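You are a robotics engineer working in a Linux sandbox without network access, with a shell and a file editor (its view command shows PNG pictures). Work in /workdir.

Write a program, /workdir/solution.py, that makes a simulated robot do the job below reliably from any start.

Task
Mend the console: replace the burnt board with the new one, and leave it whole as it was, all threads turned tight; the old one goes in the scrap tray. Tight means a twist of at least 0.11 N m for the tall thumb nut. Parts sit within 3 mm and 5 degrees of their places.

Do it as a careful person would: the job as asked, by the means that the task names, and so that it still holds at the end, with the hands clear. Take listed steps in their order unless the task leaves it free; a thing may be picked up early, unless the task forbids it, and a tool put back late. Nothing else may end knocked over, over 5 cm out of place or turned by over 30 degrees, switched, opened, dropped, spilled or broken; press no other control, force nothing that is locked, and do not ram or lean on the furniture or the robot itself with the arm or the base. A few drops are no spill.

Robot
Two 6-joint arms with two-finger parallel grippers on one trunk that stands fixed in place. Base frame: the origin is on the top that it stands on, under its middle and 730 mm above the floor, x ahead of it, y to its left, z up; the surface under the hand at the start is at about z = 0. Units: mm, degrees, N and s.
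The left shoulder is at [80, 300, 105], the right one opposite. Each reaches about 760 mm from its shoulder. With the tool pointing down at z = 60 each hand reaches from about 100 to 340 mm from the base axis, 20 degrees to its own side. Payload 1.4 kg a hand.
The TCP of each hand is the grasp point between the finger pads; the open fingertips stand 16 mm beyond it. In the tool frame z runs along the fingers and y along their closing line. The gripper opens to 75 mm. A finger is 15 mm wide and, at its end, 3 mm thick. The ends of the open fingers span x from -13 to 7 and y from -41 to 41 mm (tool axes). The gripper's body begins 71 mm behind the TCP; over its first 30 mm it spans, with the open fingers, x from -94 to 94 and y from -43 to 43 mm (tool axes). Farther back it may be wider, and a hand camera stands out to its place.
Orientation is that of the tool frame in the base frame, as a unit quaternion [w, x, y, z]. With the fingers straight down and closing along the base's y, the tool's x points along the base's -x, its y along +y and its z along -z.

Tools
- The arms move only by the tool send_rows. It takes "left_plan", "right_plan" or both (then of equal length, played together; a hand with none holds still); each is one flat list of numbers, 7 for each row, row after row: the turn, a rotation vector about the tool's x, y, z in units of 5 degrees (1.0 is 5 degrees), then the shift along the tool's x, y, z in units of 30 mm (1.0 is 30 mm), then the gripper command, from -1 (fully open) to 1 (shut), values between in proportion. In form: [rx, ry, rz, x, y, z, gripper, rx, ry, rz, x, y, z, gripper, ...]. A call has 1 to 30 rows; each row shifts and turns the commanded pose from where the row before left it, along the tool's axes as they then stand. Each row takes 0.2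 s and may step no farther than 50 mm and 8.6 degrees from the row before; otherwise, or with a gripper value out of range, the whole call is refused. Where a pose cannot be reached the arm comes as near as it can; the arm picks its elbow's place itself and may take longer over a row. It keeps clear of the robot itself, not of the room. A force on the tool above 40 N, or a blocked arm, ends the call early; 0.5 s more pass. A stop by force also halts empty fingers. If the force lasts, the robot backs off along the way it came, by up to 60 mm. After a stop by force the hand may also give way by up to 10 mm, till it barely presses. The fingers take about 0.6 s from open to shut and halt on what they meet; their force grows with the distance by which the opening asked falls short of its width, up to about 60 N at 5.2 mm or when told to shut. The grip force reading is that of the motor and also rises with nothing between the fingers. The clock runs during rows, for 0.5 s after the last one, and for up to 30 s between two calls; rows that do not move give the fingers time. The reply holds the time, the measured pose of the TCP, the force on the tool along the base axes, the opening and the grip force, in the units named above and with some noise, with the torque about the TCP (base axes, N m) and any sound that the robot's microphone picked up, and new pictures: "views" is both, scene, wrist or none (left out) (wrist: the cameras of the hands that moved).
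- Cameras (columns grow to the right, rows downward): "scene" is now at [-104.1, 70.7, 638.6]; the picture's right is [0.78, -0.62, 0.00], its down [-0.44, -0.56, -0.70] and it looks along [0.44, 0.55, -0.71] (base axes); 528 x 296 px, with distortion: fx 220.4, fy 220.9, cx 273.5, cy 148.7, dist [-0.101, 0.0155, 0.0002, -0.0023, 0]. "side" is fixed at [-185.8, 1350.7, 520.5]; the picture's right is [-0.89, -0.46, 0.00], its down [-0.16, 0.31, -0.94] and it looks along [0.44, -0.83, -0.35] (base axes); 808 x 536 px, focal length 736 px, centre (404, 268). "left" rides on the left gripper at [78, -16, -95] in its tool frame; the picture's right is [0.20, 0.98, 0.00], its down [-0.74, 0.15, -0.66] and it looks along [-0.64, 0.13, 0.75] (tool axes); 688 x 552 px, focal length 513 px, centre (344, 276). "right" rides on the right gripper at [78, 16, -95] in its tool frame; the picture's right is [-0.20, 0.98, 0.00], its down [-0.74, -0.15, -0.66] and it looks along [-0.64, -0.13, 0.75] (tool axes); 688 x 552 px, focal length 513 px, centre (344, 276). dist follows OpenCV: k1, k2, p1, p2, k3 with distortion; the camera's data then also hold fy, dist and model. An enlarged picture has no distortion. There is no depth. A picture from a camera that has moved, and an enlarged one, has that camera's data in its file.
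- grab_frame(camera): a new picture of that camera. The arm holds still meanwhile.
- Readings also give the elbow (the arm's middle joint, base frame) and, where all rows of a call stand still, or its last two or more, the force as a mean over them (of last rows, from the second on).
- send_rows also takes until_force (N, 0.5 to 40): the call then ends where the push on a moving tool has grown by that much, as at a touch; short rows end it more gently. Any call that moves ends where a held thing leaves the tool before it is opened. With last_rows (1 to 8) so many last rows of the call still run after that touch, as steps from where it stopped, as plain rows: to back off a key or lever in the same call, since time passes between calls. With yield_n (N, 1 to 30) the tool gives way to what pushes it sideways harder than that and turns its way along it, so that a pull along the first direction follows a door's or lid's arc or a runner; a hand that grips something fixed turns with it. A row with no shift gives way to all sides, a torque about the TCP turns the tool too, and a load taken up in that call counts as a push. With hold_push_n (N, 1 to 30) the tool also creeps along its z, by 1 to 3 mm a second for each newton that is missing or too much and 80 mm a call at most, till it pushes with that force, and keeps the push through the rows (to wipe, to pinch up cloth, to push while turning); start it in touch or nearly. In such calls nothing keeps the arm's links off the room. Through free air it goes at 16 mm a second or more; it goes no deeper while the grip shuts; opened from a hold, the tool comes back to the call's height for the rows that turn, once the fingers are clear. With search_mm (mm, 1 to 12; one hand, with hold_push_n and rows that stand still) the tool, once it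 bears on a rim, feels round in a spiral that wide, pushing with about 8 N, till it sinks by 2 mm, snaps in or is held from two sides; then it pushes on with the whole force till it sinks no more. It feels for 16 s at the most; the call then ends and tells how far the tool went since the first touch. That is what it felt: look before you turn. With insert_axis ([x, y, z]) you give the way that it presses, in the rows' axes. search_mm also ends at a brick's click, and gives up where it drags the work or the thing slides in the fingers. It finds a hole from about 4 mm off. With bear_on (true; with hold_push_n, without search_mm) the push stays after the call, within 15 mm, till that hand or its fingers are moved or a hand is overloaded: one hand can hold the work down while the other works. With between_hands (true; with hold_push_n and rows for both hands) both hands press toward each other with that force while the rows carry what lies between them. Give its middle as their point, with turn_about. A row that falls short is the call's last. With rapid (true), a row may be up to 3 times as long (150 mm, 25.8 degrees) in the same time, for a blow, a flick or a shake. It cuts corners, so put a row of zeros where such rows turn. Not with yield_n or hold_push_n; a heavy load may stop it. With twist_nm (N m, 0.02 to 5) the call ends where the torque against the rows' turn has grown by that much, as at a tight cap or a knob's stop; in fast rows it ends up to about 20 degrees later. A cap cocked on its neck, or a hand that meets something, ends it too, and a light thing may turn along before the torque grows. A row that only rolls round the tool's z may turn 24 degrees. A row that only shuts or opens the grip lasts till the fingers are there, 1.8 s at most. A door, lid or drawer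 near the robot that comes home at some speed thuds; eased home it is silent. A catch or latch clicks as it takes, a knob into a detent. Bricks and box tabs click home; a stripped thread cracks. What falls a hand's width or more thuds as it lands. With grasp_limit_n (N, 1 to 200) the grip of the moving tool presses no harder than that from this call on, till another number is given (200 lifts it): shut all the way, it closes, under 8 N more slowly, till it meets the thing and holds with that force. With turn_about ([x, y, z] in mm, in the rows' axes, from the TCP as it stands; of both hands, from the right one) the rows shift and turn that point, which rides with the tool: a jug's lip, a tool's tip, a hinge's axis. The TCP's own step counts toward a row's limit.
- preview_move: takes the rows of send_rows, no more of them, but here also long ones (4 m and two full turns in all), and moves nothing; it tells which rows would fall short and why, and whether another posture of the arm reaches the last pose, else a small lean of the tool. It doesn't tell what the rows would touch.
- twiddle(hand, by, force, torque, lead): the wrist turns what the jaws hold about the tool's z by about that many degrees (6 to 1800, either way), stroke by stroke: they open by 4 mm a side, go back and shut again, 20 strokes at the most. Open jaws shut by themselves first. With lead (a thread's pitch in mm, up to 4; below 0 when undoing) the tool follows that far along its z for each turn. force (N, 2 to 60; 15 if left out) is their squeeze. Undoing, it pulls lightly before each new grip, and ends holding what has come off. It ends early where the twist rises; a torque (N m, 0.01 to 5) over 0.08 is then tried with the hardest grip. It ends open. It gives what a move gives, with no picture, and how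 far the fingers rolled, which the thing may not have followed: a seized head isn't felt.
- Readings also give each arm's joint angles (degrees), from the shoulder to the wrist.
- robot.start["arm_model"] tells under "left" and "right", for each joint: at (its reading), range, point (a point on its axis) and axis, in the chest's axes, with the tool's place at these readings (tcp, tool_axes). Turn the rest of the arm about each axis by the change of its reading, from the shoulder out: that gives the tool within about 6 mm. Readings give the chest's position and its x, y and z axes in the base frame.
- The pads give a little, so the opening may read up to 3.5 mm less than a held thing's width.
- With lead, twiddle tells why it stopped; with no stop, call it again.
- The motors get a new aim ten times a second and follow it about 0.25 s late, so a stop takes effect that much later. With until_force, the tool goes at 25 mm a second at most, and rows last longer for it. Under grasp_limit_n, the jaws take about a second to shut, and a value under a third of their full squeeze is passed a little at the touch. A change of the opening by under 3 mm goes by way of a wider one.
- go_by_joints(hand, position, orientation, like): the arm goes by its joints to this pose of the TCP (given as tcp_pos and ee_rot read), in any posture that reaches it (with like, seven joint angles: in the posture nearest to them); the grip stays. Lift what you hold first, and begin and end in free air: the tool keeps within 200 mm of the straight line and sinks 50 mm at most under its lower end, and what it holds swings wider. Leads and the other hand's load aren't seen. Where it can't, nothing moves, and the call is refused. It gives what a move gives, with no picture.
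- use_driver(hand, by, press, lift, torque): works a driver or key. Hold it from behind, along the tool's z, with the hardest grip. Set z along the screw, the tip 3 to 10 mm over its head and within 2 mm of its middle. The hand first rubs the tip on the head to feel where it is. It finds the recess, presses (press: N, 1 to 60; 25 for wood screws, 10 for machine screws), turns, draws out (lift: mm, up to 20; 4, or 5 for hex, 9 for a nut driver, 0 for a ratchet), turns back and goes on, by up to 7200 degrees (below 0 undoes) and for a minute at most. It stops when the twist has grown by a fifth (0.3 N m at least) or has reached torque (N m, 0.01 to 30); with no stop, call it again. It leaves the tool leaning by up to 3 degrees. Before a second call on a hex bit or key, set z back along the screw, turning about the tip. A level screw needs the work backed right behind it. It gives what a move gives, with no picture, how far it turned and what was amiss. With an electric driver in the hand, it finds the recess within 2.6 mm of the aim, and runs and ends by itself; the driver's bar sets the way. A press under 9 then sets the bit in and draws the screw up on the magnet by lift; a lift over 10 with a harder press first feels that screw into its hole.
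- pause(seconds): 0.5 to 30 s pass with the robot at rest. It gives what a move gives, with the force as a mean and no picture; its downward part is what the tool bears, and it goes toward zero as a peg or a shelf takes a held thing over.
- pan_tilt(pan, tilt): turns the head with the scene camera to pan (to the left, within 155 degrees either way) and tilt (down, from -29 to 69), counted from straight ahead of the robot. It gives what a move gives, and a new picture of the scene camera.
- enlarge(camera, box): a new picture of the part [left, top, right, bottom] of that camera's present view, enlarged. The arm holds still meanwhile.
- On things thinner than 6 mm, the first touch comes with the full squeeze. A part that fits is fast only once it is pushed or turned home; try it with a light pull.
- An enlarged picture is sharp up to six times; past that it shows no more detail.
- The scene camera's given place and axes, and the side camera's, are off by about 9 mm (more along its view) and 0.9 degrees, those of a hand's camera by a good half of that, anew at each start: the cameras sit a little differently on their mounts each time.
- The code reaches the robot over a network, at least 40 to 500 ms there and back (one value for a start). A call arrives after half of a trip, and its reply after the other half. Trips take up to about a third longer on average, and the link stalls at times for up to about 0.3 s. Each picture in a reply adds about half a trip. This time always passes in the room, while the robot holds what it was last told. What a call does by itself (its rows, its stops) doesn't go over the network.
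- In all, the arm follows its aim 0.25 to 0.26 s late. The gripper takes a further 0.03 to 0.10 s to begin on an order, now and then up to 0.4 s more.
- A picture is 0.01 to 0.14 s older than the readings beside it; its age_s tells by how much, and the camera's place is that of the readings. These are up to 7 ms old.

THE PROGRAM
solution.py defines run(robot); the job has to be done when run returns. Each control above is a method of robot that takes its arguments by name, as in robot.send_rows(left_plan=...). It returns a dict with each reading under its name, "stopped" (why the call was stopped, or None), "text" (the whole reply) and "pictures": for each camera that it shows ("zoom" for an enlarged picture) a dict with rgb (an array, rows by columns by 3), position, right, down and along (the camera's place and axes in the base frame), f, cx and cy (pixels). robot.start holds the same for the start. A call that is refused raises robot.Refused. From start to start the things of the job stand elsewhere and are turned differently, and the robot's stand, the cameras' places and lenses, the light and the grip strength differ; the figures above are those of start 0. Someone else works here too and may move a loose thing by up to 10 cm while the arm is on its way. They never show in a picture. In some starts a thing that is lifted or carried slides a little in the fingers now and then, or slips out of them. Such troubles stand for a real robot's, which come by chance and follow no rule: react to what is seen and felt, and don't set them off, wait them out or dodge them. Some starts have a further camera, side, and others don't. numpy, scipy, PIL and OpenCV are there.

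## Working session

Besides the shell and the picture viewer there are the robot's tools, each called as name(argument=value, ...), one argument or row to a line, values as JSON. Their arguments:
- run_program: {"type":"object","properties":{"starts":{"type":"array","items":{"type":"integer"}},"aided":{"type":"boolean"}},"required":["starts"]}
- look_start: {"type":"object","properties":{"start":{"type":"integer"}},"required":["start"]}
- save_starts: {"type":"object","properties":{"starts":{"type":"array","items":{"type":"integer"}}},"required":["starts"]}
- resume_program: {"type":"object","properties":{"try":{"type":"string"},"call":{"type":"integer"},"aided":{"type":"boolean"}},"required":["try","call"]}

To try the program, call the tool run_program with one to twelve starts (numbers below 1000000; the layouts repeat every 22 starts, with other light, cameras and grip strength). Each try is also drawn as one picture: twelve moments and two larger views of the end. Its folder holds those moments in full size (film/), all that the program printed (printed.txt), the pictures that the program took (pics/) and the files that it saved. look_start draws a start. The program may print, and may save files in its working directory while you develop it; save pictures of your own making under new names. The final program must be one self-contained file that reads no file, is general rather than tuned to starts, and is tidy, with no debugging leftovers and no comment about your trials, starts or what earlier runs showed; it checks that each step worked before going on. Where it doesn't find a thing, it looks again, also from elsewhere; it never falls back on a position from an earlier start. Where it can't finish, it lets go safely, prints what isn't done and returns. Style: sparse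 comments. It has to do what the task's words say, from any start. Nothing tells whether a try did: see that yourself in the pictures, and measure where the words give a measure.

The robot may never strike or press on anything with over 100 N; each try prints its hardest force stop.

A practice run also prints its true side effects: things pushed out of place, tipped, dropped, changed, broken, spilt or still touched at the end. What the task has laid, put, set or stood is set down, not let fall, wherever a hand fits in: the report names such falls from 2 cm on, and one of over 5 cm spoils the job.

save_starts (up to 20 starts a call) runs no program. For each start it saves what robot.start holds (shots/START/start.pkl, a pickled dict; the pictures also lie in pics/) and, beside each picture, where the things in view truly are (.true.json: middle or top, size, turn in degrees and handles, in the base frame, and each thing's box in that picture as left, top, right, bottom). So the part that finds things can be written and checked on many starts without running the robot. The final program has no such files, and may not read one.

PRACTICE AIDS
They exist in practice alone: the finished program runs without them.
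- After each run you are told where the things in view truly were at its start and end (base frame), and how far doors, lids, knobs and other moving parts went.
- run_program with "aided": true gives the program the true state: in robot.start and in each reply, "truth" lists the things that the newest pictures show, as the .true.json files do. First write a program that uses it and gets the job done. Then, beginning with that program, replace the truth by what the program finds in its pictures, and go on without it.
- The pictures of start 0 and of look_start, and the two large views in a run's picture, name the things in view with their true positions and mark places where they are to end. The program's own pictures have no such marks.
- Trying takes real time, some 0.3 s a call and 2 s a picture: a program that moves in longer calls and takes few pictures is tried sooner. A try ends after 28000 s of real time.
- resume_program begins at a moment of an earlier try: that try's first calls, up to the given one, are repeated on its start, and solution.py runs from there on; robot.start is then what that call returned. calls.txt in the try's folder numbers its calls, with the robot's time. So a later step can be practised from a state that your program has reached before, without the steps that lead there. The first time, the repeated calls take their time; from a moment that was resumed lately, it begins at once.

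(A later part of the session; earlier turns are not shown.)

```bash
cd /workdir && cat src/50_bench.py
```

```text
# The work place

MAT_TOP = 6.0
CELLS = np.arange(-60, 561, 5.0), np.arange(-340, 801, 5.0)


def on_bench(place):
    return 0 < place[0] < 540 and -300 < place[1] < 740


def sides_of(points):
    return ConvexHull(points[:, :2]).equations


def outside(sides, points):
    """How far points are outside a convex outline, seen from above."""
    return (np.asarray(points)[..., :2] @ sides[:, :2].T + sides[:, 2]).max(-1)


class Thing:
    """waist: where the pads go; width, squeeze: of the grip; seat: its place in the base; entry: how far above that it meets its guides."""
    # The ways in which it may come to lie: tilt, toward where, and how far above the mat
    lies = [(0, 0, 0), (0, 0, 30)] + [(tilt, way, 8) for tilt, step in ((25, 60), (50, 45), (85, 45), (150, 60), (180, 360))
                                      for way in range(0, 360, step)]

    def __init__(self, name, shape, waist=None, width=0, squeeze=200, seat=(), entry=0, seated=False):
        self.name, self.shape, self.waist, self.width, self.squeeze = name, shape, waist, width, squeeze
        self.seat, self.entry, self.seated, self.round = at(*seat), entry, seated, shape.period == 1
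        self.pose = self.spot = None
        self.lost = self.askew = self.confirmed = False
        low, high = shape.corners.min(0), shape.corners.max(0)
        self.bulk = lattice(*(np.linspace(a, b, int((b - a) / 25) + 2) for a, b in zip(low, high)))
        self.radius, self.height = norm(shape.corners[:, :2], axis=1).max(), high[2]
        self.slack = 0 if waist is None else self.height - waist[2] + 6  # how far it can slide before it leaves the fingers
        self.berth = max(14, self.slack + 3) + 0.1 * self.radius

    @property
    def flips(self):
        return (0, 180) if not self.round else (0,) if self.seated else range(0, 360, 30)

    @property
    def middle(self):
        return apply(self.pose, self.shape.middle)

    @property
    def play(self):
        """How much wider than it the fingers open."""
        return 20 if self.seated or self.height > 30 else 13

    def looks(self, pose):
        return self.shape

    def resting(self, turn):
        """The thing so turned, lying on the origin."""
        return at(*-apply(turn, self.shape.middle)[:2], -apply(turn, self.shape.corners)[:, 2].min()) @ turn

    def grasp(self, flip):
        return at(*self.waist, flip) @ at(z=10) @ DOWN

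    def covers(self, points, margin, pose=None):
        return outside(sides_of(apply(self.pose if pose is None else pose, self.bulk)), points) < margin


class Nut(Thing):
    """The shiny thumb nut, which looks different in each way that it can lie."""
    lies = [(0, 0, 0), (0, 0, 30), (180, 0, 0), (180, 0, 30), (80, 0, 0), (80, 0, 12)]

    def looks(self, pose):
        return nut_shape('upright' if tilt_of(pose) < 30 else 'on its side' if tilt_of(pose) < 150 else 'on its head')


class Bench:
    """Knows where the things are, and finds them again."""

    def __init__(self, robot):
        self.robot, self.head = robot, np.array(robot.start['pictures']['scene']['position'])
        self.left, self.right = Arm(robot, 'left'), Arm(robot, 'right')
        self.base = Thing('console', base_shape(), seated=True)
        self.shell = Thing('top shell', shell_shape(), (0, 24, 28.5), 31.5, 200, (0, 0, 24), 4.8, True)
        self.cartridge = Thing('cartridge', cartridge_shape(), (0, 0, 57), 13.5, 40, (0, 24, 12), 46, True)
        self.nut = Nut('thumb nut', nut_shape(), (0, 0, 15.3), 18.2, 30, (-18, -28, 19.8), 2.8, True)
        self.old = Thing('burnt board', board_shape(True), (-16, -4, 10.5), 19.5, 40, (-38, -28, 14), 8.6, True)
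        self.new = Thing('new board', board_shape(False), (-16, -4, 10.5), 19.5, 40, (-38, -28, 14), 8.6)
        self.tray = Thing('scrap tray', tray_shape())
        self.things = [self.base, self.shell, self.cartridge, self.nut, self.old, self.new, self.tray]
        self.head_error, self.mat, self.random = np.eye(4), None, np.random.default_rng(0)
        self.grounds = {name: np.zeros([len(c) for c in CELLS], bool) for name in ('mat', 'wood')}

    def others(self, thing):
        return [other for other in self.things if other is not thing and other.pose is not None]

    def move(self, thing, pose):
        thing.pose = pose
        for part in self.things:
            if thing.seated and part.seated:
                part.pose = pose @ inv(thing.seat) @ part.seat

    def seat_of(self, thing):
        return self.base.pose @ thing.seat

    def placed(self, view, thing, pose):
        """The thing, and what is joined to it, as seen from a camera."""
        shape, pose = thing.looks(pose), inv(view.pose) @ pose
        inside = (self.nut, self.old, self.new) if self.shell.seated else ()
        mates = [t for t in self.things if thing.seated and t.seated and t is not thing and t not in inside]
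        return [(shape, pose)] + [(t.shape, pose @ inv(thing.seat) @ t.seat) for t in mates]

    def landmark(self, thing):
        if not thing.seated:
            return thing
        return self.shell if self.shell.seated else self.base

    def headroom(self, points, thing, margin):
        """How far each set of points is above the mat and above all things near it but one."""
        floor = np.full(points.shape[:-1], MAT_TOP)
        for other in self.others(thing):
            floor = np.maximum(floor, other.covers(points, margin) * apply(other.pose, other.bulk)[:, 2].max())
        return (points[..., 2] - floor).min(-1)

    def clearance(self, T, thing, width):
        """How far the fingers, opened for this width, are from the mat and from all things but the one they are to hold."""
        fingers = finger_shape(round(width) + thing.play)
        points = apply(T, np.r_[fingers.points[::4], fingers.corners])
        return min(points[:, 2].min() - MAT_TOP,
                   *((apply(inv(other.pose), points) @ solid.planes[:, :3].T + solid.planes[:, 3]).max(1).min()
                     for other in self.others(thing) if other.covers(T[:3, 3], 80) for solid in other.shape.solids), 20)

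    def fits(self, arm, thing, T, lift=25, spare=0):
        """Whether the hand can get to a pose; where it leans, it needs free mat beside it."""
        tilt, body = tilt_of(T @ DOWN), apply(T, GRIPPER_BODY)
        if tilt > 45 or tilt > 20 and (outside(self.mat, body).max() > 30 - spare or self.headroom(body, thing, 12 + spare) < 9):
            return False
        return arm.reaches(T, lift)

    def travel(self, arm, goal):
        """Swings across to a pose: high if the hand is empty, and with a load no higher than it has to."""
        if norm(gap_between(arm.tool, goal)[[0, 1, 3, 4, 5]]) < 25:
            return arm.go(goal, step=12)
        end, step, outline = arm.posture(goal), 16 if arm.held else 28, arm.outline()
        length = norm(np.diff([arm.fk(q)[:2, 3] for q in np.linspace(arm.q, end, 9)], axis=0), axis=1).sum()
        swing = end - arm.q
        count = int(max(length / step, abs(swing[5] - swing[0]) / 6, norm(gap_between(arm.tool, goal)[3:]) / 8)) + 2
        way = np.array([arm.bent(arm.fk(q)) for q in np.linspace(arm.q, end, count)])
        heights = way[:, 2, 3] - self.headroom(np.array([apply(T, outline) for T in way]), arm.held, 18)
        heights += arm.held.berth if arm.held else 20
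        heights[2:-2] = np.maximum(heights[2:-2], 0 if arm.held else 115)
        apart = abs(np.arange(count) - np.arange(count)[:, None])
        heights = (heights - np.maximum(apart - 1, 0) * step).max(1)
        way[:, 2, 3] = np.max([heights, way[0, 2, 3] - apart[0] * step, way[-1, 2, 3] - apart[-1] * step], 0)
        arm.go(*way, goal, step=1.5 * step)

    def rest(self, arm):
        if arm.mount is not None:
            self.travel(arm, arm.around(280, 60 if arm is self.left else 0, 155))

    def glance(self, x, y, share=0.48):
        """An enlarged view of the scene camera round a point, which also tells where the bench is bare."""
        dx, dy, dz = np.array([x, y, 0]) - self.head
        pan, tilt = np.degrees(np.arctan2(dy, dx)), min(np.degrees(np.arctan2(-dz, np.hypot(dx, dy))), 68)
        whole = self.robot.pan_tilt(pan=float(pan), tilt=float(tilt))['pictures']['scene']
        self.head, size = np.array(whole['position']), np.array(whole['rgb'].shape[1::-1])
        box = np.r_[size * (1 - share) / 2, size * (1 + share) / 2].astype(int).tolist()
        picture = self.robot.enlarge(camera='scene', box=box)['pictures']['zoom']
        view = View(picture, self.head_error @ camera_pose(picture))
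        number, shown = view.place(view.project(apply(inv(view.pose), lattice(*CELLS, [3.0]))))
        for name, seen in self.grounds.items():
            seen |= (shown & (view.blurred(name, 3).ravel()[number] > 0.5)).reshape(seen.shape)
        return view

    def spot_in(self, view, thing):
        """The likeliest pose of a thing in a view of the scene camera, and its score."""
        z, yaw = MAT_TOP + thing.seated * thing.seat[2, 3], 0 if thing.pose is None else yaw_of(thing.pose)
        placed = self.placed(view, thing, at(*view.on_level(view.centre[None], z)[0], yaw))
        for pose, score in locate_colours(view, placed, np.array([8, 8, 0.1, 0.1, 0.1, 8]), min(400, 2.3e5 / view.f)):
            if self.vacant((view.pose @ pose)[:3, 3], thing):
                return level(view.pose @ pose), score
        return None, 0

    def vacant(self, place, thing):
        rivals = [other for other in self.others(thing) if other.height < 20 or not (thing.lost or thing.askew)]
        return on_bench(place) and (thing.seated or not any(other.covers(place, 0) for other in rivals))

    def patches(self, view, thing):
        """Places on the bench that have the colours of a small thing."""
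        width = int(thing.radius * view.f / 750)
        strength = sum(view.blurred(NAMES[colour], width) for colour in {s.colour for s in thing.shape.solids[:2]})
        peaks = np.argwhere((strength > 0.15) & (strength == cv2.dilate(strength, np.ones((4 * width,) * 2))))
        peaks = peaks[np.argsort(-strength[tuple(peaks.T)])]
        return [place for place in view.on_level(peaks[:, ::-1], MAT_TOP + thing.height / 2) if self.vacant(place, thing)][:3]

    def search(self, things, points):
        """Looks from the head, with the left arm swung to one side or another, until each thing is seen well."""
        best = {thing: (None, 0.5) for thing in things}

        def weigh(view, thing):
            best[thing] = max(best[thing], self.spot_in(view, thing), key=itemgetter(1))

        self.rest(self.right)
        for radius, bearing in ((350, 105), (370, -10), (230, 60), (350, -70)):
            self.travel(self.left, self.left.around(radius, bearing, 135))
            for view in [self.glance(*point) for point in points]:
                for thing in things:
                    if thing.radius > 50:
                        weigh(view, thing)
                        continue
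                    for place in self.patches(view, thing):
                        if best[thing][1] < 0.67:
                            weigh(self.glance(*place[:2], 0.17), thing)
            if all(score > 0.67 for _, score in best.values()):
                break
        for thing, (pose, _) in best.items():
            if pose is None:
                raise Trouble(f'the {thing.name} is nowhere to be seen')
            self.move(thing, pose)

    def fit(self, arm, thing, view, guess, reach, tries=None):
        """A thing's pose in a camera, with the share of its edges that were met; one board doesn't pass for the other."""
        placed, twin = self.placed(view, thing, guess), {self.old: self.new, self.new: self.old}.get(thing)
        if placed[0][0] is nut_shape('on its side'):
            return self.fit_toppled(view, placed, reach)
        tilt = 0.2 if thing is self.nut else 9 if thing.lost else 5 if thing.askew else arm.bend_doubt
        pose, share = locate(view, placed, np.array([8, 8, 4 + 4 * thing.askew, tilt, tilt, max(tilt, 5)]), reach, tries=tries)
        if pose is None or (tilt_of(view.pose @ pose) > 3 + 3 * tilt and not thing.askew):
            return None, 0
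        if twin and tilt_of(view.pose @ pose) < 70 and resemblance(view, [(twin.shape, pose)]) > resemblance(view, [(thing.shape, pose)]):
            return None, 0
        return pose, share

    def fit_toppled(self, view, placed, reach):
        """On its side the nut has no sharp edges, so it is told by its colour and its glint."""
        found = [(score + np.clip(0.45 * glint(view, placed[0][0], pose) - 0.04, 0, 0.13), pose)
                 for pose, score in locate_colours(view, placed, np.array([4, 5, 5, 8, 1.5, 0.1]), reach)]
        score, pose = max(found, key=itemgetter(0))
        return (self.rested(view, self.nut, pose), score - 0.25) if score > 0.86 else (None, 0)

    def rested(self, view, thing, pose):
        """A pose in a camera, moved along the line of sight to where the thing lies on what is under it."""
        poses = [at(*share * apply(pose, thing.shape.middle)) @ pose for share in np.arange(-0.2, 0.2, 0.005)]
        points = np.array([apply(view.pose @ pose, thing.shape.wire[::23]) for pose in poses])
        rays = points.reshape(-1, 3) - 1e4 * UP
        rays /= norm(rays, axis=1)[:, None]
        depth = cast(rays, [(other.shape, at(z=-1e4) @ other.pose) for other in self.others(thing) if other is not self.tray])[0]
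        floor = np.maximum(1e4 + depth * rays[:, 2], MAT_TOP).reshape(len(poses), -1)
        return poses[np.argmax(points[..., 2].min(1) <= np.median(floor, 1))]

    def see(self, arm, thing, view=None, reach=0):
        """Fits a thing in a view of the hand; tells how far it was from where it was expected, or None."""
        view = view or arm.look()
        if arm.held:
            self.see_held(arm, view)
            view.hide(arm.held.shape, inv(arm.mount) @ arm.in_hand)
        if thing is self.tray:
            view.hide(self.cartridge.shape, inv(view.pose) @ self.cartridge.pose, 12)
            pose, share = locate_tray(view, thing.pose), 0
        else:
            pose, share = self.fit(arm, thing, view, thing.pose, reach)
        if pose is None:
            return None
        if share > 0.7 and thing is not self.nut and not thing.askew:
            arm.level_by(view.pose @ pose)
            arm.bend_doubt = 0.8
        before, middle, pose = thing.pose, thing.middle, arm.tool @ arm.mount @ pose
        self.move(thing, pose if thing.askew else level(pose))
        return norm([*(thing.middle - middle)[:2], gap_between(before, thing.pose)[5] * min(thing.radius / 35, 1)])

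    def see_held(self, arm, view):
        """Sees how the held thing sits between the fingers, where it may have slid; tells whether it shows there."""
        thing, best = arm.held, 0
        if thing.askew:
            return False
        grasp = thing.grasp(180 * (arm.in_hand[1, 1] < 0))
        flat = inv(grasp @ twist(untwist(inv(arm.in_hand @ grasp)) * [1, 0, 1, 0, 1, 0]))
        for slide, swing, odds in ((0, 1, 0.15), (0.4, 1, 0.05), (0.8, 1, 0.05), (-0.2, 1, 0.05), (0, 6, 0), (0.5, 10, 0)):
            guess = inv(arm.mount) @ at(z=slide * thing.slack) @ flat
            swing = 0.3 if thing is self.nut else swing
            spread = np.array([0.7 + 0.4 * swing, 0.6, max(0.3 * thing.slack, 3) if slide else 2, min(swing, 1), swing, 1])
            pose, share = locate(view, [(thing.shape, guess)], spread, least=0.5 if thing is self.nut else 0.42)
            if pose is not None and share + odds > best:
                arm.in_hand, best = arm.mount @ pose, share + odds
            if best > 0.8:
                break
        return best > 0

    def scan(self, arm, thing):
        """Looks over the whole view for a loose thing, however it lies and whatever it lies on; tells whether it is there."""
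        view, best, support = arm.look(), None, 0
        before, middle, askew, thing.askew = thing.pose, thing.middle, thing.askew, True
        for tilt, way, height in thing.lies:
            guess = at(*thing.middle[:2], MAT_TOP + height, yaw_of(thing.pose)) @ thing.resting(tipped(tilt, way))
            pose, share = self.fit(arm, thing, view, guess, 150, 7)
            if share > 0.57 and (thing.radius > 50 or view.shows(view.project(apply(pose, thing.shape.middle)))):
                met = (share - 0.4) * len(visible_edges(view, self.placed(view, thing, view.pose @ pose))[0])
                if met > support and not (best is not None and thing is self.nut and tilt % 180):
                    best, support = view.pose @ pose, met
                if share > 0.72 and tilt_of(view.pose @ pose) < 90:
                    break
        thing.askew = askew or (best is not None and tilt_of(best) > 8)
        if best is None:
            return False
        thing.pose = best
        for other in (self.base, self.shell, self.tray):
            if thing.radius < 50 and other.pose is not None and other.covers(thing.middle, 45):
                self.see(arm, self.landmark(other), view)
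        if self.see(arm, thing, view) is None:
            thing.pose = before
            return False
        thing.confirmed = norm((thing.middle - middle)[:2]) < 10
        return True

    def lookout(self, arm, thing, roll):
        radius, bearing = arm.polar(arm.around(*arm.polar(thing.pose), 0, roll) @ at(30))
        return arm.around(np.clip(radius, 180, 350), np.clip(bearing, -110, 110), 135, roll)

    def hunt(self, arm, thing):
        """Looks for a thing from higher up and from several sides, and then with the head."""
        arm.opening, last_place = 0 if arm.held else 75, thing.pose[:2, 3]
        for tries in range(3):
            if tries:
                self.search([thing], [last_place])
                if arm is self.right:
                    self.rest(self.left)
            for roll in (0, 80, -80):
                self.travel(arm, self.lookout(arm, thing, roll))
                loose = not thing.seated and thing is not self.tray
                if self.scan(arm, thing) if loose else self.see(arm, thing, reach=150) is not None:
                    return
        raise Trouble(f'the hand does not find the {thing.name}')

    def sighted(self, arm, thing, pose):
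        """Goes to a pose; tells whether the thing is where it was expected, and if not, finds it.
        A place that has been confirmed from above counts even if the thing doesn't show from here."""
        mark = self.landmark(thing)
        self.travel(arm, pose)
        moved = self.see(arm, mark, reach=120)
        if moved is None and not mark.confirmed:
            self.hunt(arm, mark)
            return False
        return (moved or 0) < 12

    def find(self, arm, thing, pose):
        """Brings the hand to pose(), which depends on where the thing is."""
        if not any(self.sighted(arm, thing, pose()) for _ in range(5)):
            raise Trouble(f'the hand does not get near the {thing.name}')

    def misfit(self, arm, thing, sunk=0.0):
        """How far a part is off its seat, measured against the console in one picture; None if it doesn't show there."""
        view, seated, thing.seated = arm.look(), thing.seated, True
        if thing is not self.shell:
            self.see(arm, self.landmark(self.base), view)
            view.pose = arm.tool @ arm.mount
        tilt = 0.3 if thing is self.nut else 3
        seat = raised(self.seat_of(thing), -sunk)
        placed = [(thing.shape, inv(view.pose) @ seat), *self.placed(view, thing, self.seat_of(thing))[1:]]
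        pose, _ = locate(view, placed, np.array([3, 3, 3, tilt, tilt, 3]))
        thing.seated = seated
        return None if pose is None else untwist(inv(seat) @ view.pose @ pose)

    def outline_mat(self):
        _, labels, stats, _ = cv2.connectedComponentsWithStats(cv2.erode(np.uint8(self.grounds['mat']), np.ones((3, 3))))
        if stats[1:, 4].max(initial=0) < 1000:
            raise Trouble('the mat is nowhere to be seen')
        self.mat = sides_of(lattice(*CELLS)[labels.ravel() == 1 + stats[1:, 4].argmax()])

    def free_spot(self, thing, near, suits):
        """A bare place with room round it, for which suits(pose) holds; small things stay on the mat."""
        cells = lattice(*CELLS, [0.0])
        mat = np.uint8(outside(self.mat, cells) < 1).reshape(self.grounds['mat'].shape)
        bare = cv2.morphologyEx(mat | self.grounds['wood'], cv2.MORPH_CLOSE, np.ones((7, 7))) if thing is self.shell else mat.copy()
        for other in self.others(thing):
            for pose in (other.pose, other.spot):
                if pose is not None:
                    margin = 25 if self.cartridge in (thing, other) else 15 if other is self.new else 5
                    bare[other.covers(cells, margin, pose).reshape(bare.shape)] = 0
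        room = 5 * distance_transform_edt(np.pad(bare, 1))[1:-1, 1:-1]
        spots, options = cells[(cells % 15 == 0).all(1) & (room.ravel() > 0)], []
        for yaw in yaw_of(near) + np.arange(0, 360, 20):
            index = ((spots[:, None] + apply(at(yaw=yaw), thing.bulk[thing.bulk[:, 2] < 1]) - cells[0]) / 5).round().astype(int)
            index = tuple(index[..., k].clip(0, room.shape[k] - 1) for k in (0, 1))
            margin = room[index].min(1)
            score = np.minimum(margin, 35) - 0.1 * norm(spots[:, :2] - near[:2, 3], axis=1) - 8 * (mat[index].min(1) == 0)
            score -= 0.03 * abs(wrap(yaw - yaw_of(near)))
            options += [(s, (*p[:2], MAT_TOP, yaw)) for s, p, m in zip(score, spots, margin) if m > 12]
        spots = (at(*spot) for _, spot in sorted(options, reverse=True))
        return next((spot for spot in spots if self.left.polar(spot)[0] > 200 and suits(spot)), None)
```

```bash
cd /workdir && cat src/60_job.py src/30_models.py
```

```text
# The job

SWING = 102
THREAD = 4.2
TWIST = 0.17
SHELL_SHIFTS = [(0, 0), (2.5, 0), (-2.5, 0), (0, 2.5), (0, -2.5), (3, 3), (-3, -3), (3, -3), (-3, 3)]


class Repair(Handler):
    def survey(self):
        arm, shell, points = self.left, self.shell, [(300, 20), (300, 420)]
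        arm.calibrate()
        self.search([shell], points)
        guess = shell.pose
        self.hunt(arm, shell)
        error = (shell.pose - guess)[:2, 3]
        if norm(error) < 50:
            self.head_error = at(*error) @ self.head_error
        for seen in self.grounds.values():
            seen[:] = False
        self.search([self.new, self.tray], points)
        self.glance(120, 120)
        self.outline_mat()
        shell.spot = self.free_spot(shell, shell.pose, lambda pose: self.flips(arm, shell, raised(pose, 20), shell.pose))

    def set_aside(self, thing):
        self.grab(thing, anyhow=True)
        self.lift(self.left)
        self.put_aside(self.left)

    def face_nut(self, roll):
        """Takes the nut's seat, which is at the top of the thread, to be turned so that the hand holds it at this roll."""
        nut = self.nut
        nut.seat = at(*nut.seat[:3, 3], self.left.polar(self.seat_of(nut))[1] + roll - yaw_of(self.base.pose))
        self.move(self.base, self.base.pose)

    def stroke(self, axis, angle, rise=0.0, **options):
        """Turns the held nut about the upright axis of a pose."""
        arm, count = self.left, int(abs(angle) / 7.5) + 1
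        now = inv(axis) @ arm.tool @ arm.in_hand
        start = at(z=now[2, 3], yaw=yaw_of(now)) @ inv(arm.in_hand)
        path = [arm.posture(axis @ at(z=share * rise, yaw=share * angle) @ start) for share in np.arange(1, count + 1) / count]
        return arm.follow(path, learn=0, **options)

    def regrip(self, roll):
        """Lets go of the nut on its stud, swings back and takes it again."""
        arm, nut = self.left, self.nut
        self.face_nut(roll)
        arm.relax()
        arm.held = None
        arm.grip(38)
        arm.go(raised(arm.tool, 8), step=8, learn=0)
        path = arm.line([raised(nut.pose @ nut.grasp(0), 8)], turn=18)
        arm.follow(path + path[-1:], rapid=True, learn=0)
        moved = self.see(arm, self.base)
        if moved is not None and moved < 8:
            self.face_nut(roll)
            arm.go(nut.pose @ nut.grasp(0), step=4)
            arm.settle(nut.pose @ nut.grasp(0), 1.3, 3)
            if self.clasp(arm, nut, Hold(nut.grasp(0), nut.width, True)):
                return
        arm.go(raised(arm.tool, 25), step=8)
        self.grab(nut)

    def nut_comes_off(self):
        arm = self.left
        rise = -arm.push(-7)
        if rise > 2 or arm.force[2] > -4:
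            rise -= arm.push(-7)
        return rise > 6

    def unscrew(self):
        arm, nut = self.left, self.nut
        if not nut.seated:
            return self.set_aside(nut)
        self.face_nut(-SWING)
        self.grab(nut)
        for _ in range(30):
            self.stroke(level(arm.tool @ arm.in_hand), SWING - arm.roll(arm.tool), 2.5)
            if self.nut_comes_off():
                nut.seated = False
                return self.put_aside(arm)
            self.regrip(-SWING)
        raise Trouble('the thumb nut does not come off')

    def place_in_tray(self):
        """A pose for the burnt board in the tray, as near its middle as the hand can get."""
        arm, tray, lie = self.left, self.tray, self.righted(self.left, 15)
        outward = at(yaw=arm.polar(tray.pose)[1])[:3, 0]
        for shift in (0, 12, 20):
            poses = [at(*tray.pose[:3, 3] + shift * outward + 4 * UP, yaw_of(tray.pose) + turn) for turn in range(0, 360, 30)]
            poses.sort(key=lambda pose: abs(arm.roll(pose @ lie @ inv(arm.in_hand))) + 200 * abs((inv(tray.pose) @ pose)[0, 1]))
            for pose in poses @ lie:
                if tray.covers(apply(pose, self.old.bulk), -9).all() and arm.reaches(pose @ inv(arm.in_hand)):
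                    return pose
        raise Trouble('the scrap tray is out of reach')

    def scrapped(self):
        return self.tray.covers(self.old.middle, -15) and self.old.middle[2] < MAT_TOP + 21

    def scrap(self):
        arm, old, tray = self.left, self.old, self.tray
        self.hunt(arm, tray)
        if self.scrapped():
            return
        self.grab(old, anyhow=True)
        self.lift(arm)
        self.find(arm, tray, lambda: raised(self.place_in_tray() @ inv(arm.in_hand), 36))
        if not self.set_down(arm, self.place_in_tray()) or not self.scrapped():
            raise Trouble('the burnt board does not lie in the tray')

    def fetch(self, thing):
        self.grab(thing, self.seat_of(thing))
        self.lift(self.left)

    def press(self, depth):
        """Sinks the held thing onto its seat and presses; tells how far above the seat it stays."""
        arm = self.left
        goal = self.seat_of(arm.held) @ inv(arm.in_hand)
        arm.go(raised(goal, -depth), step=2, learn=0, rest=3)
        return arm.tool[2, 3] - goal[2, 3]

    def snaps(self):
        self.left.sound = ''
        for depth in (18, 26):
            if self.press(depth) < 5 and 'snap' in self.left.sound:
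                return True
        return False

    def check(self, thing, within, sunk=0.0):
        """Lets go of a part that has gone in, and sees that it sits right."""
        arm = self.left
        thing.seated = True
        self.release(arm)
        for _ in range(3):
            off = self.misfit(arm, thing, sunk)
            if off is not None and (abs(off) < within).all():
                return
            arm.go(raised(arm.tool @ at(12), 8))
        thing.seated, thing.lost = False, True
        raise Trouble(f'the {thing.name} does not sit right')

    def fit_board(self):
        self.fetch(self.new)
        self.insert(lambda: self.press(4) < 2.5)
        self.check(self.new, [2, 2, 2.5, 3, 3, 3])

    def nut_catches(self):
        arm = self.left
        arm.push(3)
        self.stroke(level(arm.tool @ arm.in_hand), -SWING - arm.roll(arm.tool), -4, rest=2, twist_nm=0.1)
        return not self.nut_comes_off()

    def tighten(self, idle):
        """One stroke on the nut; tells whether it has got tight. idle gathers the torque that the wrist reads by itself."""
        arm = self.left
        arm.push(3)
        axis = level(arm.tool @ arm.in_hand)
        stopped = self.stroke(axis, -SWING - arm.roll(arm.tool), -4, rest=2, twist_nm=0.1)
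        if not stopped and len(idle) < 7:
            idle.append(arm.torque)
        elif stopped or arm.torque > np.median(idle) + 0.1:
            twists = [0, 0]
            while arm.roll(arm.tool) > -SWING - 5 and len(twists) < 60:
                self.stroke(axis, -5, rest=2)
                twists.append(arm.torque - np.median(idle))
                if np.mean(twists[-3:]) > TWIST:
                    return True
        return False

    def start_nut(self):
        nut = self.nut
        self.grab(nut)
        self.lift(self.left)
        self.face_nut(SWING)
        self.insert(self.nut_catches)
        nut.seated = True
        self.regrip(SWING)

    def fasten(self):
        arm, nut = self.left, self.nut
        if nut.seated:
            self.face_nut(SWING)
            self.grab(nut)
        else:
            self.start_nut()
        idle = [0.05]
        for _ in range(25):
            if self.tighten(idle):
                return self.check(nut, [3, 3, 2.2, 3, 3, 180], THREAD)
            self.regrip(SWING)
        raise Trouble('the thumb nut does not get tight')

    def close_shell(self):
        """The shell hides the base, so the empty hand first measures the base from the very pose that it will come back to."""
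        arm, shell, base = self.left, self.shell, self.base
        if shell.covers(apply(base.pose, base.bulk), 0).any():
            self.set_aside(shell)
        flips = self.flips(arm, shell, shell.pose, self.seat_of(shell)) or self.flips(arm, shell, self.seat_of(shell)) or [0]
        arm.opening = 75
        self.find(arm, base, lambda: raised(self.seat_of(shell) @ shell.grasp(flips[0]), 15))
        arm.go(raised(self.seat_of(shell) @ shell.grasp(flips[0]), 4), step=5)
        self.see(arm, base)
        known, bend = base.pose, arm.bend
        self.fetch(shell)
        self.find(arm, base, lambda: self.above_seat(64, y=-90))
        if norm(gap_between(known, base.pose)[[0, 1, 5]]) > 11:
            raise Trouble('the console has been moved')
        arm.bend = bend
        self.move(base, known)
        self.travel(arm, self.above_seat(20))
        for shift in SHELL_SHIFTS:
            self.move(base, known @ at(*shift))
            if self.feel_in(self.snaps):
                return self.check(shell, [10, 10, 4, 3, 3, 4])
        raise Trouble('the top shell does not snap on')

    def insert_cartridge(self):
        self.fetch(self.cartridge)
        self.insert(self.snaps)
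        self.check(self.cartridge, [3, 3, 2.5, 4, 4, 4])

    def steps(self):
        return [
            ('find the parts', self.survey),
            ('take the cartridge out', lambda: self.set_aside(self.cartridge)),
            ('take the top shell off', lambda: self.set_aside(self.shell)),
            ('undo the thumb nut', self.unscrew),
            ('put the burnt board in the scrap tray', self.scrap),
            ('fit the new board', self.fit_board),
            ('turn the thumb nut tight', self.fasten),
            ('put the top shell on', self.close_shell),
            ('put the cartridge in', self.insert_cartridge),
            ('take the hands away', lambda: self.rest(self.left)),
        ]

    def attempt(self, step):
        """Does a step, beginning it again after trouble; gives the last trouble if it doesn't succeed."""
        trouble = None
        for _ in range(6):
            try:
                if trouble:
                    self.regroup()
                step()
                return None
            except (Trouble, self.robot.Refused) as error:
                trouble = error
        return trouble

    def give_up(self):
        for arm in (self.right, self.left):
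            with suppress(Trouble, self.robot.Refused):
                if arm.held and not arm.held.seated:
                    self.put_aside(arm)
            with suppress(Trouble, self.robot.Refused):
                if arm.held:
                    arm.touch(arm.tool, 150)
                    self.release(arm)
                self.rest(arm)


def run(robot):
    job = Repair(robot)
    steps = job.steps()
    for number, (_, step) in enumerate(steps):
        trouble = job.attempt(step)
        if trouble:
            job.give_up()
            print(f'Stopped because {trouble}. Not done: {"; ".join(name for name, _ in steps[number:])}.')
            return


# What the things look like, each in its own frame with z = 0 at its foot

@lru_cache(64)
def finger_shape(gap):
    sections = [(16, -5.3, 0, 2.8), (-10.3, -26.8, 0.45, 7.4), (-46, -61, 3.25, 22.3),
                (-53, -67, 3.3, 25), (-70, -70, 3.3, 27)]
    solids = []
    for side in (-1, 1):
        rings = [ring(back, 7, side * (gap / 2 + inner), side * (gap / 2 + outer), z) for z, back, inner, outer in sections]
        solids += [Solid(rings[k + 1], rings[k], 'dark', edged=k < 2) for k in range(4)]
    return Shape(solids)


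def base_shape():
    floor = 8.3
    rims = [ring(-95 + d, 95 - d, -68 + d, 68 - d, z, 11.2 - d) for z in (floor, 24) for d in (0, 3.1)]
    solids = [box(-95, 95, -68, 68, 0, floor - 0.15, 'dark', 11.2), box(-93, 93, -66, 66, 1, floor, 'green', 11, edged=False)]
    for k in range(len(rims[0])):
        low, high = (np.array([out[k - 1], out[k], ins[k], ins[k - 1]]) for out, ins in (rims[:2], rims[2:]))
        solids.append(Solid(low, high, 'dark'))
    for s in (-1, 1):
        solids += [box(s * 50, s * 76, t * 62.5, t * 64.8, floor, 28.8, 'dark') for t in (-1, 1)]
        solids += [box(s * 89.4, s * 91.8, -6, 6, floor, 28.8, 'dark'),
                   box(-38, 38, 24 + s * 7.5, 24 + s * 10.7, floor, 22.1, 'dark'),
                   box(s * 38.3, s * 41.6, 18, 30, floor, 22.1, 'dark')]
    solids += [box(-38.5, 38.5, 16.5, 31.5, floor, 12.2, 'dark', edged=False), box(-31, 31, 23, 25, 12.2, 12.22, 'amber'),
               box(-46, -27.7, -46.1, -40.7, floor, 13.9, 'cream', edged=False), disc(-18, -28, 2.1, 14, 22, 'grey', edged=False)]
    solids += [disc(x, y, 4, 13.98, 14, 'amber') for x, y in ((-18, -28), (-62, -14), (-62, -42))]
    chips = [(-69, -54.8, 39.6, 48.6), (54.9, 66.1, 44.1, 51.9), (22, 39, -31, -13),
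             (55.9, 69.1, -16.5, -7.4), (55.9, 69.1, -38.6, -29.5), (21.8, 31.1, -51.5, -44.5)]
    return Shape(solids + [box(*chip, floor, floor + 0.02, 'dark') for chip in chips])


def shell_shape():
    return Shape([box(-95, 95, -68, 68, 0, 20, 'cream', 11.5), box(-50.3, 50.3, 7.9, 40.1, 20, 33.8, 'dark'),
                  disc(62.3, -38.3, 9.2, 20, 20.02, 'orange')])


def cartridge_shape():
    def on_front(outline, depth, colour):
        flat = outline[:, [0, 2, 1]]
        return Solid(flat - [0, 7, 0], flat - [0, 7 + depth, 0], colour)
    return Shape([box(-38, 38, -7, 7, 0, 78, 'red', 1.4), on_front(ring(-31.9, 31.9, 47.4, 74.8, 0), 0.03, 'navy'),
                  on_front(circle(-20.5, 61.3, 8.6, 0), 0.06, 'yellow')], period=180)


def board_shape(burnt):
    solids = [box(-30, 30, -20, 20, 1.58, 1.6, 'amber', 2.2),
              box(-26, -6, -14, 6, 1.6, 15.5, 'brown' if burnt else 'yellow', 1.2),
              box(-26.2, -5.8, -7, -1, 1.6, 15.6, 'dark'),
              box(-29.95, 29.95, -19.95, 19.95, 0, 1.58, 'dark', 2.2, edged=False),
              box(-29.85, 29.85, -19.85, 19.85, 0, -0.02, 'amber', 2.2)]
    for side in (-1, 1):
        sound = side > 0 or not burnt
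        solids += [disc(2, 11 * side, 4.2, 1.6, 12.1, 'blue' if sound else 'dark', sound),
                   disc(2, 11 * side, 3.35, 12.1, 12.12, 'grey', sound),
                   box(14.8, 21.2, 14 * side - 1.9, 14 * side + 1.9, 1.6, 1.64, 'dark', edged=sound)]
    if burnt:
        solids.append(disc(8, -7, 12, -0.03, 1.61, 'brown', edged=False))
    return Shape(solids, 1.5)


@lru_cache
def nut_shape(lie='upright'):
    stem = 5.2 if lie == 'on its side' else 6  # on its side, the shiny flanks mirror the ground
    solids = [disc(0, 0, 9.16, 21.98, 22, 'amber'), disc(0, 0, 9.15, 13, 21.98, 'amber', lie != 'upright'),
              disc(0, 0, stem, 0, 13, 'amber'), disc(0, 0, 2.27, 22, 22.02, 'dark'), disc(0, 0, 2.27, 0, -0.02, 'dark')]
    return Shape(solids, 1, period=360 if lie == 'on its side' else 1)


def tray_shape():
    return Shape([Solid(ring(-63, 63, -47, 47, 0, 11), ring(-65, 65, -50, 50, 22, 12), 'red')], 3, period=180)
```

```bash
cd /workdir && cat src/40_arm.py src/00_geo.py
```

```text
# Moving

JOINTS = [0, 1, 3, 4, 5, 6]
FRICTION = np.array([0.3, 1.0, 0.85, 0.7, 0.45, 0.55])
MOUNTS = {'left': [78.1, -16.4, -94.5, -34.31, -28.0, 74.72], 'right': [78.1, 16.4, -94.5, -29.46, -36.24, 96.82]}
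UP = np.array([0, 0, 1.0])
GRIPPER_BODY = lattice(np.linspace(-94, 94, 9), [-43, 0, 43], [-71])


class Trouble(Exception):
    pass


def raised(T, height):
    return at(z=height) @ T


class Arm:
    """One soft arm. Its aim runs ahead of each joint by a learnt lead, and its readings are bent to match what it sees."""

    def __init__(self, robot, hand):
        self.robot, self.hand = robot, hand
        model = robot.start['arm_model'][hand]
        chest = np.array(robot.start['chest position'])
        self.zero = np.array(model['at'])[JOINTS]
        self.range = np.array(model['range'])[JOINTS].T
        self.points = np.array(model['point'])[JOINTS] + chest
        self.axes = np.array(model['axis'])[JOINTS]
        self.axes /= norm(self.axes, axis=1)[:, None]
        self.flange = at(*model['tcp'] + chest)
        self.flange[:3, :3] = Rotation.from_matrix(np.array(model['tool_axes']).T).as_matrix()
        self.leads = np.array([FRICTION, -FRICTION])
        self.bend, self.bend_doubt = np.zeros(3), 3.0
        self.opening, self.squeeze, self.sound = 75.0, 200, ''
        self.held = self.in_hand = self.least_gap = self.mount = None
        self.note(robot.start)
        self.aim = self.q

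    def fk(self, q, jacobian=False):
        T, axes, points = np.eye(4), [], []
        turns = Rotation.from_rotvec(self.axes * np.radians(q - self.zero)[:, None]).as_matrix()
        for point, axis, turn in zip(self.points, self.axes, turns):
            axes.append(T[:3, :3] @ axis)
            points.append(apply(T, point))
            step = np.eye(4)
            step[:3, :3], step[:3, 3] = turn, point - turn @ point
            T = T @ step
        T = T @ self.flange
        if jacobian:
            return T, np.c_[np.radians(np.cross(axes, T[:3, 3] - np.array(points))), axes].T
        return T

    def ik(self, T, seed):
        """Joint angles for a reading; out of reach, the tool leans rather than falls short."""
        low, high = self.range + [[2], [-2]]
        q, weight = np.clip(seed, low, high), np.array([1, 1, 1, 0.3, 0.3, 0.3])
        for _ in range(40):
            now, J = self.fk(q, True)
            J, error = J * weight[:, None], gap_between(now, T) * weight
            free = np.ones(6, bool)
            for _ in range(2):
                step = np.linalg.solve((J * free).T @ (J * free) + 1e-3 * np.eye(6), (J * free).T @ error)
                free &= ~(((q <= low) & (step < 0)) | ((q >= high) & (step > 0)))
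            q = np.clip(q + step * min(1, 15 / max(abs(step).max(), 1e-9)), low, high)
            if abs(step).max() < 0.003:
                break
        return q

    def polar(self, T):
        x, y = T[:2, 3] - self.points[0, :2]
        return np.hypot(x, y), np.degrees(np.arctan2(y, x))

    def around(self, radius, bearing, z, roll=0):
        return at(*self.points[0, :2], z, bearing) @ at(radius, yaw=roll) @ DOWN

    def bent(self, T, sign=1):
        turn = twist(np.r_[0, 0, 0, sign * apply(at(yaw=self.polar(T)[1]), self.bend)])
        return at(*T[:3, 3]) @ turn @ at(*-T[:3, 3]) @ T

    def level_by(self, pose):
        """Takes the tilt out of the readings that makes this level thing look askew."""
        error = np.degrees(np.cross(pose[:3, 2], UP))
        self.bend = self.bend + apply(at(yaw=-self.polar(self.reading)[1]), error)

    @property
    def tool(self):
        return self.bent(self.reading)

    def roll(self, T):
        return wrap(yaw_of(T @ DOWN) - self.polar(T)[1])

    def posture(self, T):
        return self.ik(self.bent(T, -1), np.array([-self.polar(T)[1], 15, 95, 65, 90, self.roll(T)]))

    def reaches(self, T, lift=25):
        radius, bearing = self.polar(T)
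        if not 125 < radius < 500 or abs(bearing) > 110 or abs(self.roll(T)) > 112:
            return False
        if norm(gap_between(self.bent(self.fk(self.posture(raised(T, lift)))), raised(T, lift))) > 1:
            return False
        if radius > 175 + 4 * tilt_of(T @ DOWN):
            return True
        way = np.linspace(self.aim, self.posture(T), 10)
        return 'body' not in self.robot.preview_move(**self.plan(map(self.row, way, way[1:])))['text']

    def note(self, reply):
        w, x, y, z = reply[self.hand + '_ee_rot']
        self.reading = at(*reply[self.hand + '_tcp_pos'])
        self.reading[:3, :3] = Rotation.from_quat([x, y, z, w]).as_matrix()
        q = np.array(reply[self.hand + '_joint angles'])[JOINTS]
        now, J = self.fk(q, True)
        self.q = q + np.linalg.solve(J.T @ J + 0.3 * np.eye(6), J.T @ gap_between(now, self.reading))
        self.gap = reply[self.hand + '_finger_gap']
        self.force = np.array(reply.get(self.hand + '_mean force', reply[self.hand + '_ft_force']))
        self.torque = reply[self.hand + '_moment'][2]
        self.sound = reply.get('heard') or self.sound

    def reset(self, q):
        """Puts the robot's aim where this program takes it to be."""
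        T = self.fk(q)
        x, y, z, w = Rotation.from_matrix(T[:3, :3]).as_quat().tolist()
        self.note(self.robot.go_by_joints(hand=self.hand, position=T[:3, 3].tolist(), orientation=[w, x, y, z],
                                          like=np.insert(q, 2, 0).tolist()))
        self.aim = q

    def calibrate(self):
        """Finds out from the sight of the fingers how the hand's camera is mounted."""
        nominal, best = inv(twist(np.array(MOUNTS[self.hand]))), 0.5
        for radius in (300, 250, 200):
            self.reset(self.posture(self.around(radius, self.polar(self.reading)[1], 150)))
            pose, share = locate_fingers(View(self.picture()), finger_shape(self.gap), nominal)
            if share > best:
                best, self.mount = share, inv(pose)
            if best > 0.85:
                break
        if self.mount is None:
            raise Trouble(f'the {self.hand} camera does not show the fingers')

    def picture(self):
        return self.robot.grab_frame(camera=self.hand)['pictures'][self.hand]

    def look(self):
        view = View(self.picture(), self.tool @ self.mount)
        view.hide(finger_shape(self.gap), inv(self.mount))
        view.hidden[-40:] = True
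        return view

    def outline(self):
        """Points on the hand and its load, in the tool's frame."""
        points = [finger_shape(max(self.gap, self.opening)).corners, GRIPPER_BODY]
        if self.held:
            points.append(apply(self.in_hand, self.held.bulk))
        return np.concatenate(points)

    def row(self, start, end):
        step = untwist(inv(self.fk(start)) @ self.fk(end))
        return np.r_[step[3:] / 5, step[:3] / 30, 1 - self.opening / 37.5]

    def plan(self, rows):
        return {self.hand + '_plan': np.ravel(list(rows)).tolist()}

    def play(self, aims, rapid=False, **options):
        """Sends joint aims as rows; tells whether a stop on torque ended them."""
        aims, stopped = list(np.clip(aims, self.range[0] + 0.3, self.range[1] - 0.3)), None
        while aims and not stopped:
            rows = []
            while aims and len(rows) < 30:
                aim = aims.pop(0)
                while norm(self.row(self.aim, aim)[:6].reshape(2, 3), axis=1).max() > (4.8 if rapid else 1.6):
                    aims.insert(0, aim)
                    aim = (self.aim + aim) / 2
                rows.append(self.row(self.aim, aim))
                self.aim = aim
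            reply = self.robot.send_rows(**self.plan(rows), views='none', rapid=rapid, **options)
            self.note(reply)
            stopped = reply['stopped']
            if stopped or 'out of reach' in reply['text']:
                self.resume()
        if self.held and self.gap < self.least_gap:
            thing, self.held = self.held, None
            thing.pose, thing.seated, thing.lost = self.tool @ self.in_hand, False, True
            raise Trouble(f'the {thing.name} has slipped from the fingers')
        if stopped and 'torque' not in stopped:
            raise Trouble(stopped)
        return bool(stopped)

    def resume(self):
        for rise in (0, 10, 30):
            with suppress(self.robot.Refused):
                return self.reset(self.ik(raised(self.reading, rise), self.q) + self.leads.mean(0))
        self.aim = self.q

    def follow(self, path, learn=0.7, rest=0, **options):
        """Runs through joint angles, leading each joint by its friction."""
        there, way, aims = self.q, np.zeros(6), []
        aim = np.clip(self.aim, self.q + self.leads[1], self.q + self.leads[0])
        for q in path:
            up, down = q > there + 0.06, q < there - 0.06
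            aim = np.select([up, down], q + self.leads, aim)
            there, way = np.where(up | down, q, there), np.select([up, down], [1, -1], way)
            aims.append(aim)
        if len(aims) == 1:
            aims.insert(0, (self.aim + aim) / 2)
        stopped = self.play(aims + [aim] * rest, **options)
        self.lesson = np.clip(there - self.q, -0.8, 0.8) * np.where([way > 0, way < 0], 1, 0.4 * abs(way))
        self.learn(learn)
        return stopped

    def learn(self, share):
        leads = self.leads + share * self.lesson
        self.leads = np.clip(leads.mean(0), -1, 1) + np.clip((leads[0] - leads[1]) / 2, 0.5 * FRICTION, 1.4 * FRICTION) * [[1], [-1]]

    def line(self, poses, step=30, turn=6.5):
        """Joint angles through the poses: straight over short ways, else swinging round the shoulder at an even height."""
        path, start = [], self.q
        for end in map(self.posture, poses):
            A, B = self.fk(start), self.fk(end)
            shift, swing = B[:3, 3] - A[:3, 3], end - start
            turning = max(norm(gap_between(A, B)[3:]), abs(swing[5] - swing[0]))
            count = int(max(norm(shift) / step, turning / turn)) + 1
            axes = slice(0, 3) if norm(shift[:2]) < 60 else slice(2, 3)
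            for share in np.arange(1, count + 1) / count:
                T = self.fk(start + share * swing)
                T[axes, 3] = (A[:3, 3] + share * shift)[axes]
                path.append(self.ik(T, start + share * swing))
            start = end
        return path

    def go(self, *poses, step=30, **options):
        self.follow(self.line(poses, step), **options)

    def settle(self, T, within=1.0, tries=4):
        goal = self.posture(T)
        for _ in range(tries):
            error = gap_between(self.reading, self.fk(goal))
            if norm(error[:2]) < within and abs(error[2]) < 2 * within and norm(error[3:]) < within:
                return
            self.follow([goal])

    def grip(self, opening, squeeze=None):
        options = {}
        if squeeze and squeeze != self.squeeze:
            self.squeeze = options['grasp_limit_n'] = squeeze
        self.opening = min(opening, 75)
        self.play([self.aim] * 2, **options)

    def relax(self):
        self.play([self.q + self.leads.mean(0)] * 2)

    def push(self, depth, step=3):
        """Aims below (above, if negative) where the tool is, and so presses with about 0.8 N for each mm it is kept from."""
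        T = self.tool
        self.follow(self.line([raised(T, -depth)], step), learn=0, rest=3)
        return T[2, 3] - self.tool[2, 3]

    def touch(self, T, beyond=8, step=3):
        """Sinks toward a pose until something bears the tool; tells how far above the pose that is, or None."""
        height = self.tool[2, 3] - T[2, 3]
        while height > -beyond:
            height -= step
            self.follow([self.posture(raised(T, height))], learn=0, rest=2)
            above = self.tool[2, 3] - T[2, 3]
            if above - height > 2.5 and self.force[2] > 2.5:
                return above
            self.learn(0.5 * (self.force[2] < 2))
        return None
from collections import namedtuple
from contextlib import suppress
from functools import lru_cache
from itertools import islice
from operator import itemgetter

import cv2
import numpy as np
from scipy.linalg import eigvalsh
from scipy.ndimage import distance_transform_edt
from scipy.spatial import ConvexHull
from scipy.spatial.transform import Rotation

inv = np.linalg.inv
norm = np.linalg.norm
DOWN = np.diag([-1.0, 1.0, -1.0, 1.0])


def twist(v):
    """Transform from a shift (mm) and a rotation vector (degrees)."""
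    T = np.eye(4)
    T[:3, :3] = Rotation.from_rotvec(np.radians(v[3:])).as_matrix()
    T[:3, 3] = v[:3]
    return T


def untwist(T):
    return np.r_[T[:3, 3], np.degrees(Rotation.from_matrix(T[:3, :3]).as_rotvec())]


def at(x=0.0, y=0.0, z=0.0, yaw=0.0):
    return twist(np.array([x, y, z, 0, 0, yaw], float))


def tipped(angle, toward=0.0):
    return at(yaw=toward) @ twist(np.array([0, 0, 0, 0, angle, 0], float)) @ at(yaw=-toward)


def apply(T, points):
    return np.asarray(points, float) @ T[:3, :3].T + T[:3, 3]


def gap_between(A, B):
    """Shift and turn, in base axes, that lead from pose A to pose B."""
    return np.r_[B[:3, 3] - A[:3, 3], untwist(B @ inv(A))[3:]]


def yaw_of(T):
    return np.degrees(np.arctan2(T[1, 0], T[0, 0]))


def tilt_of(T):
    return np.degrees(np.arccos(np.clip(T[2, 2], -1, 1)))


def leaning_of(T):
    """The bearing toward which a pose's z leans."""
    return np.degrees(np.arctan2(T[1, 2], T[0, 2]))


def wrap(angle):
    return (angle + 180) % 360 - 180


def level(T):
    return at(*T[:3, 3], yaw_of(T))


def lattice(*ranges):
    return np.stack(np.meshgrid(*ranges, indexing='ij'), -1).reshape(-1, len(ranges))
```

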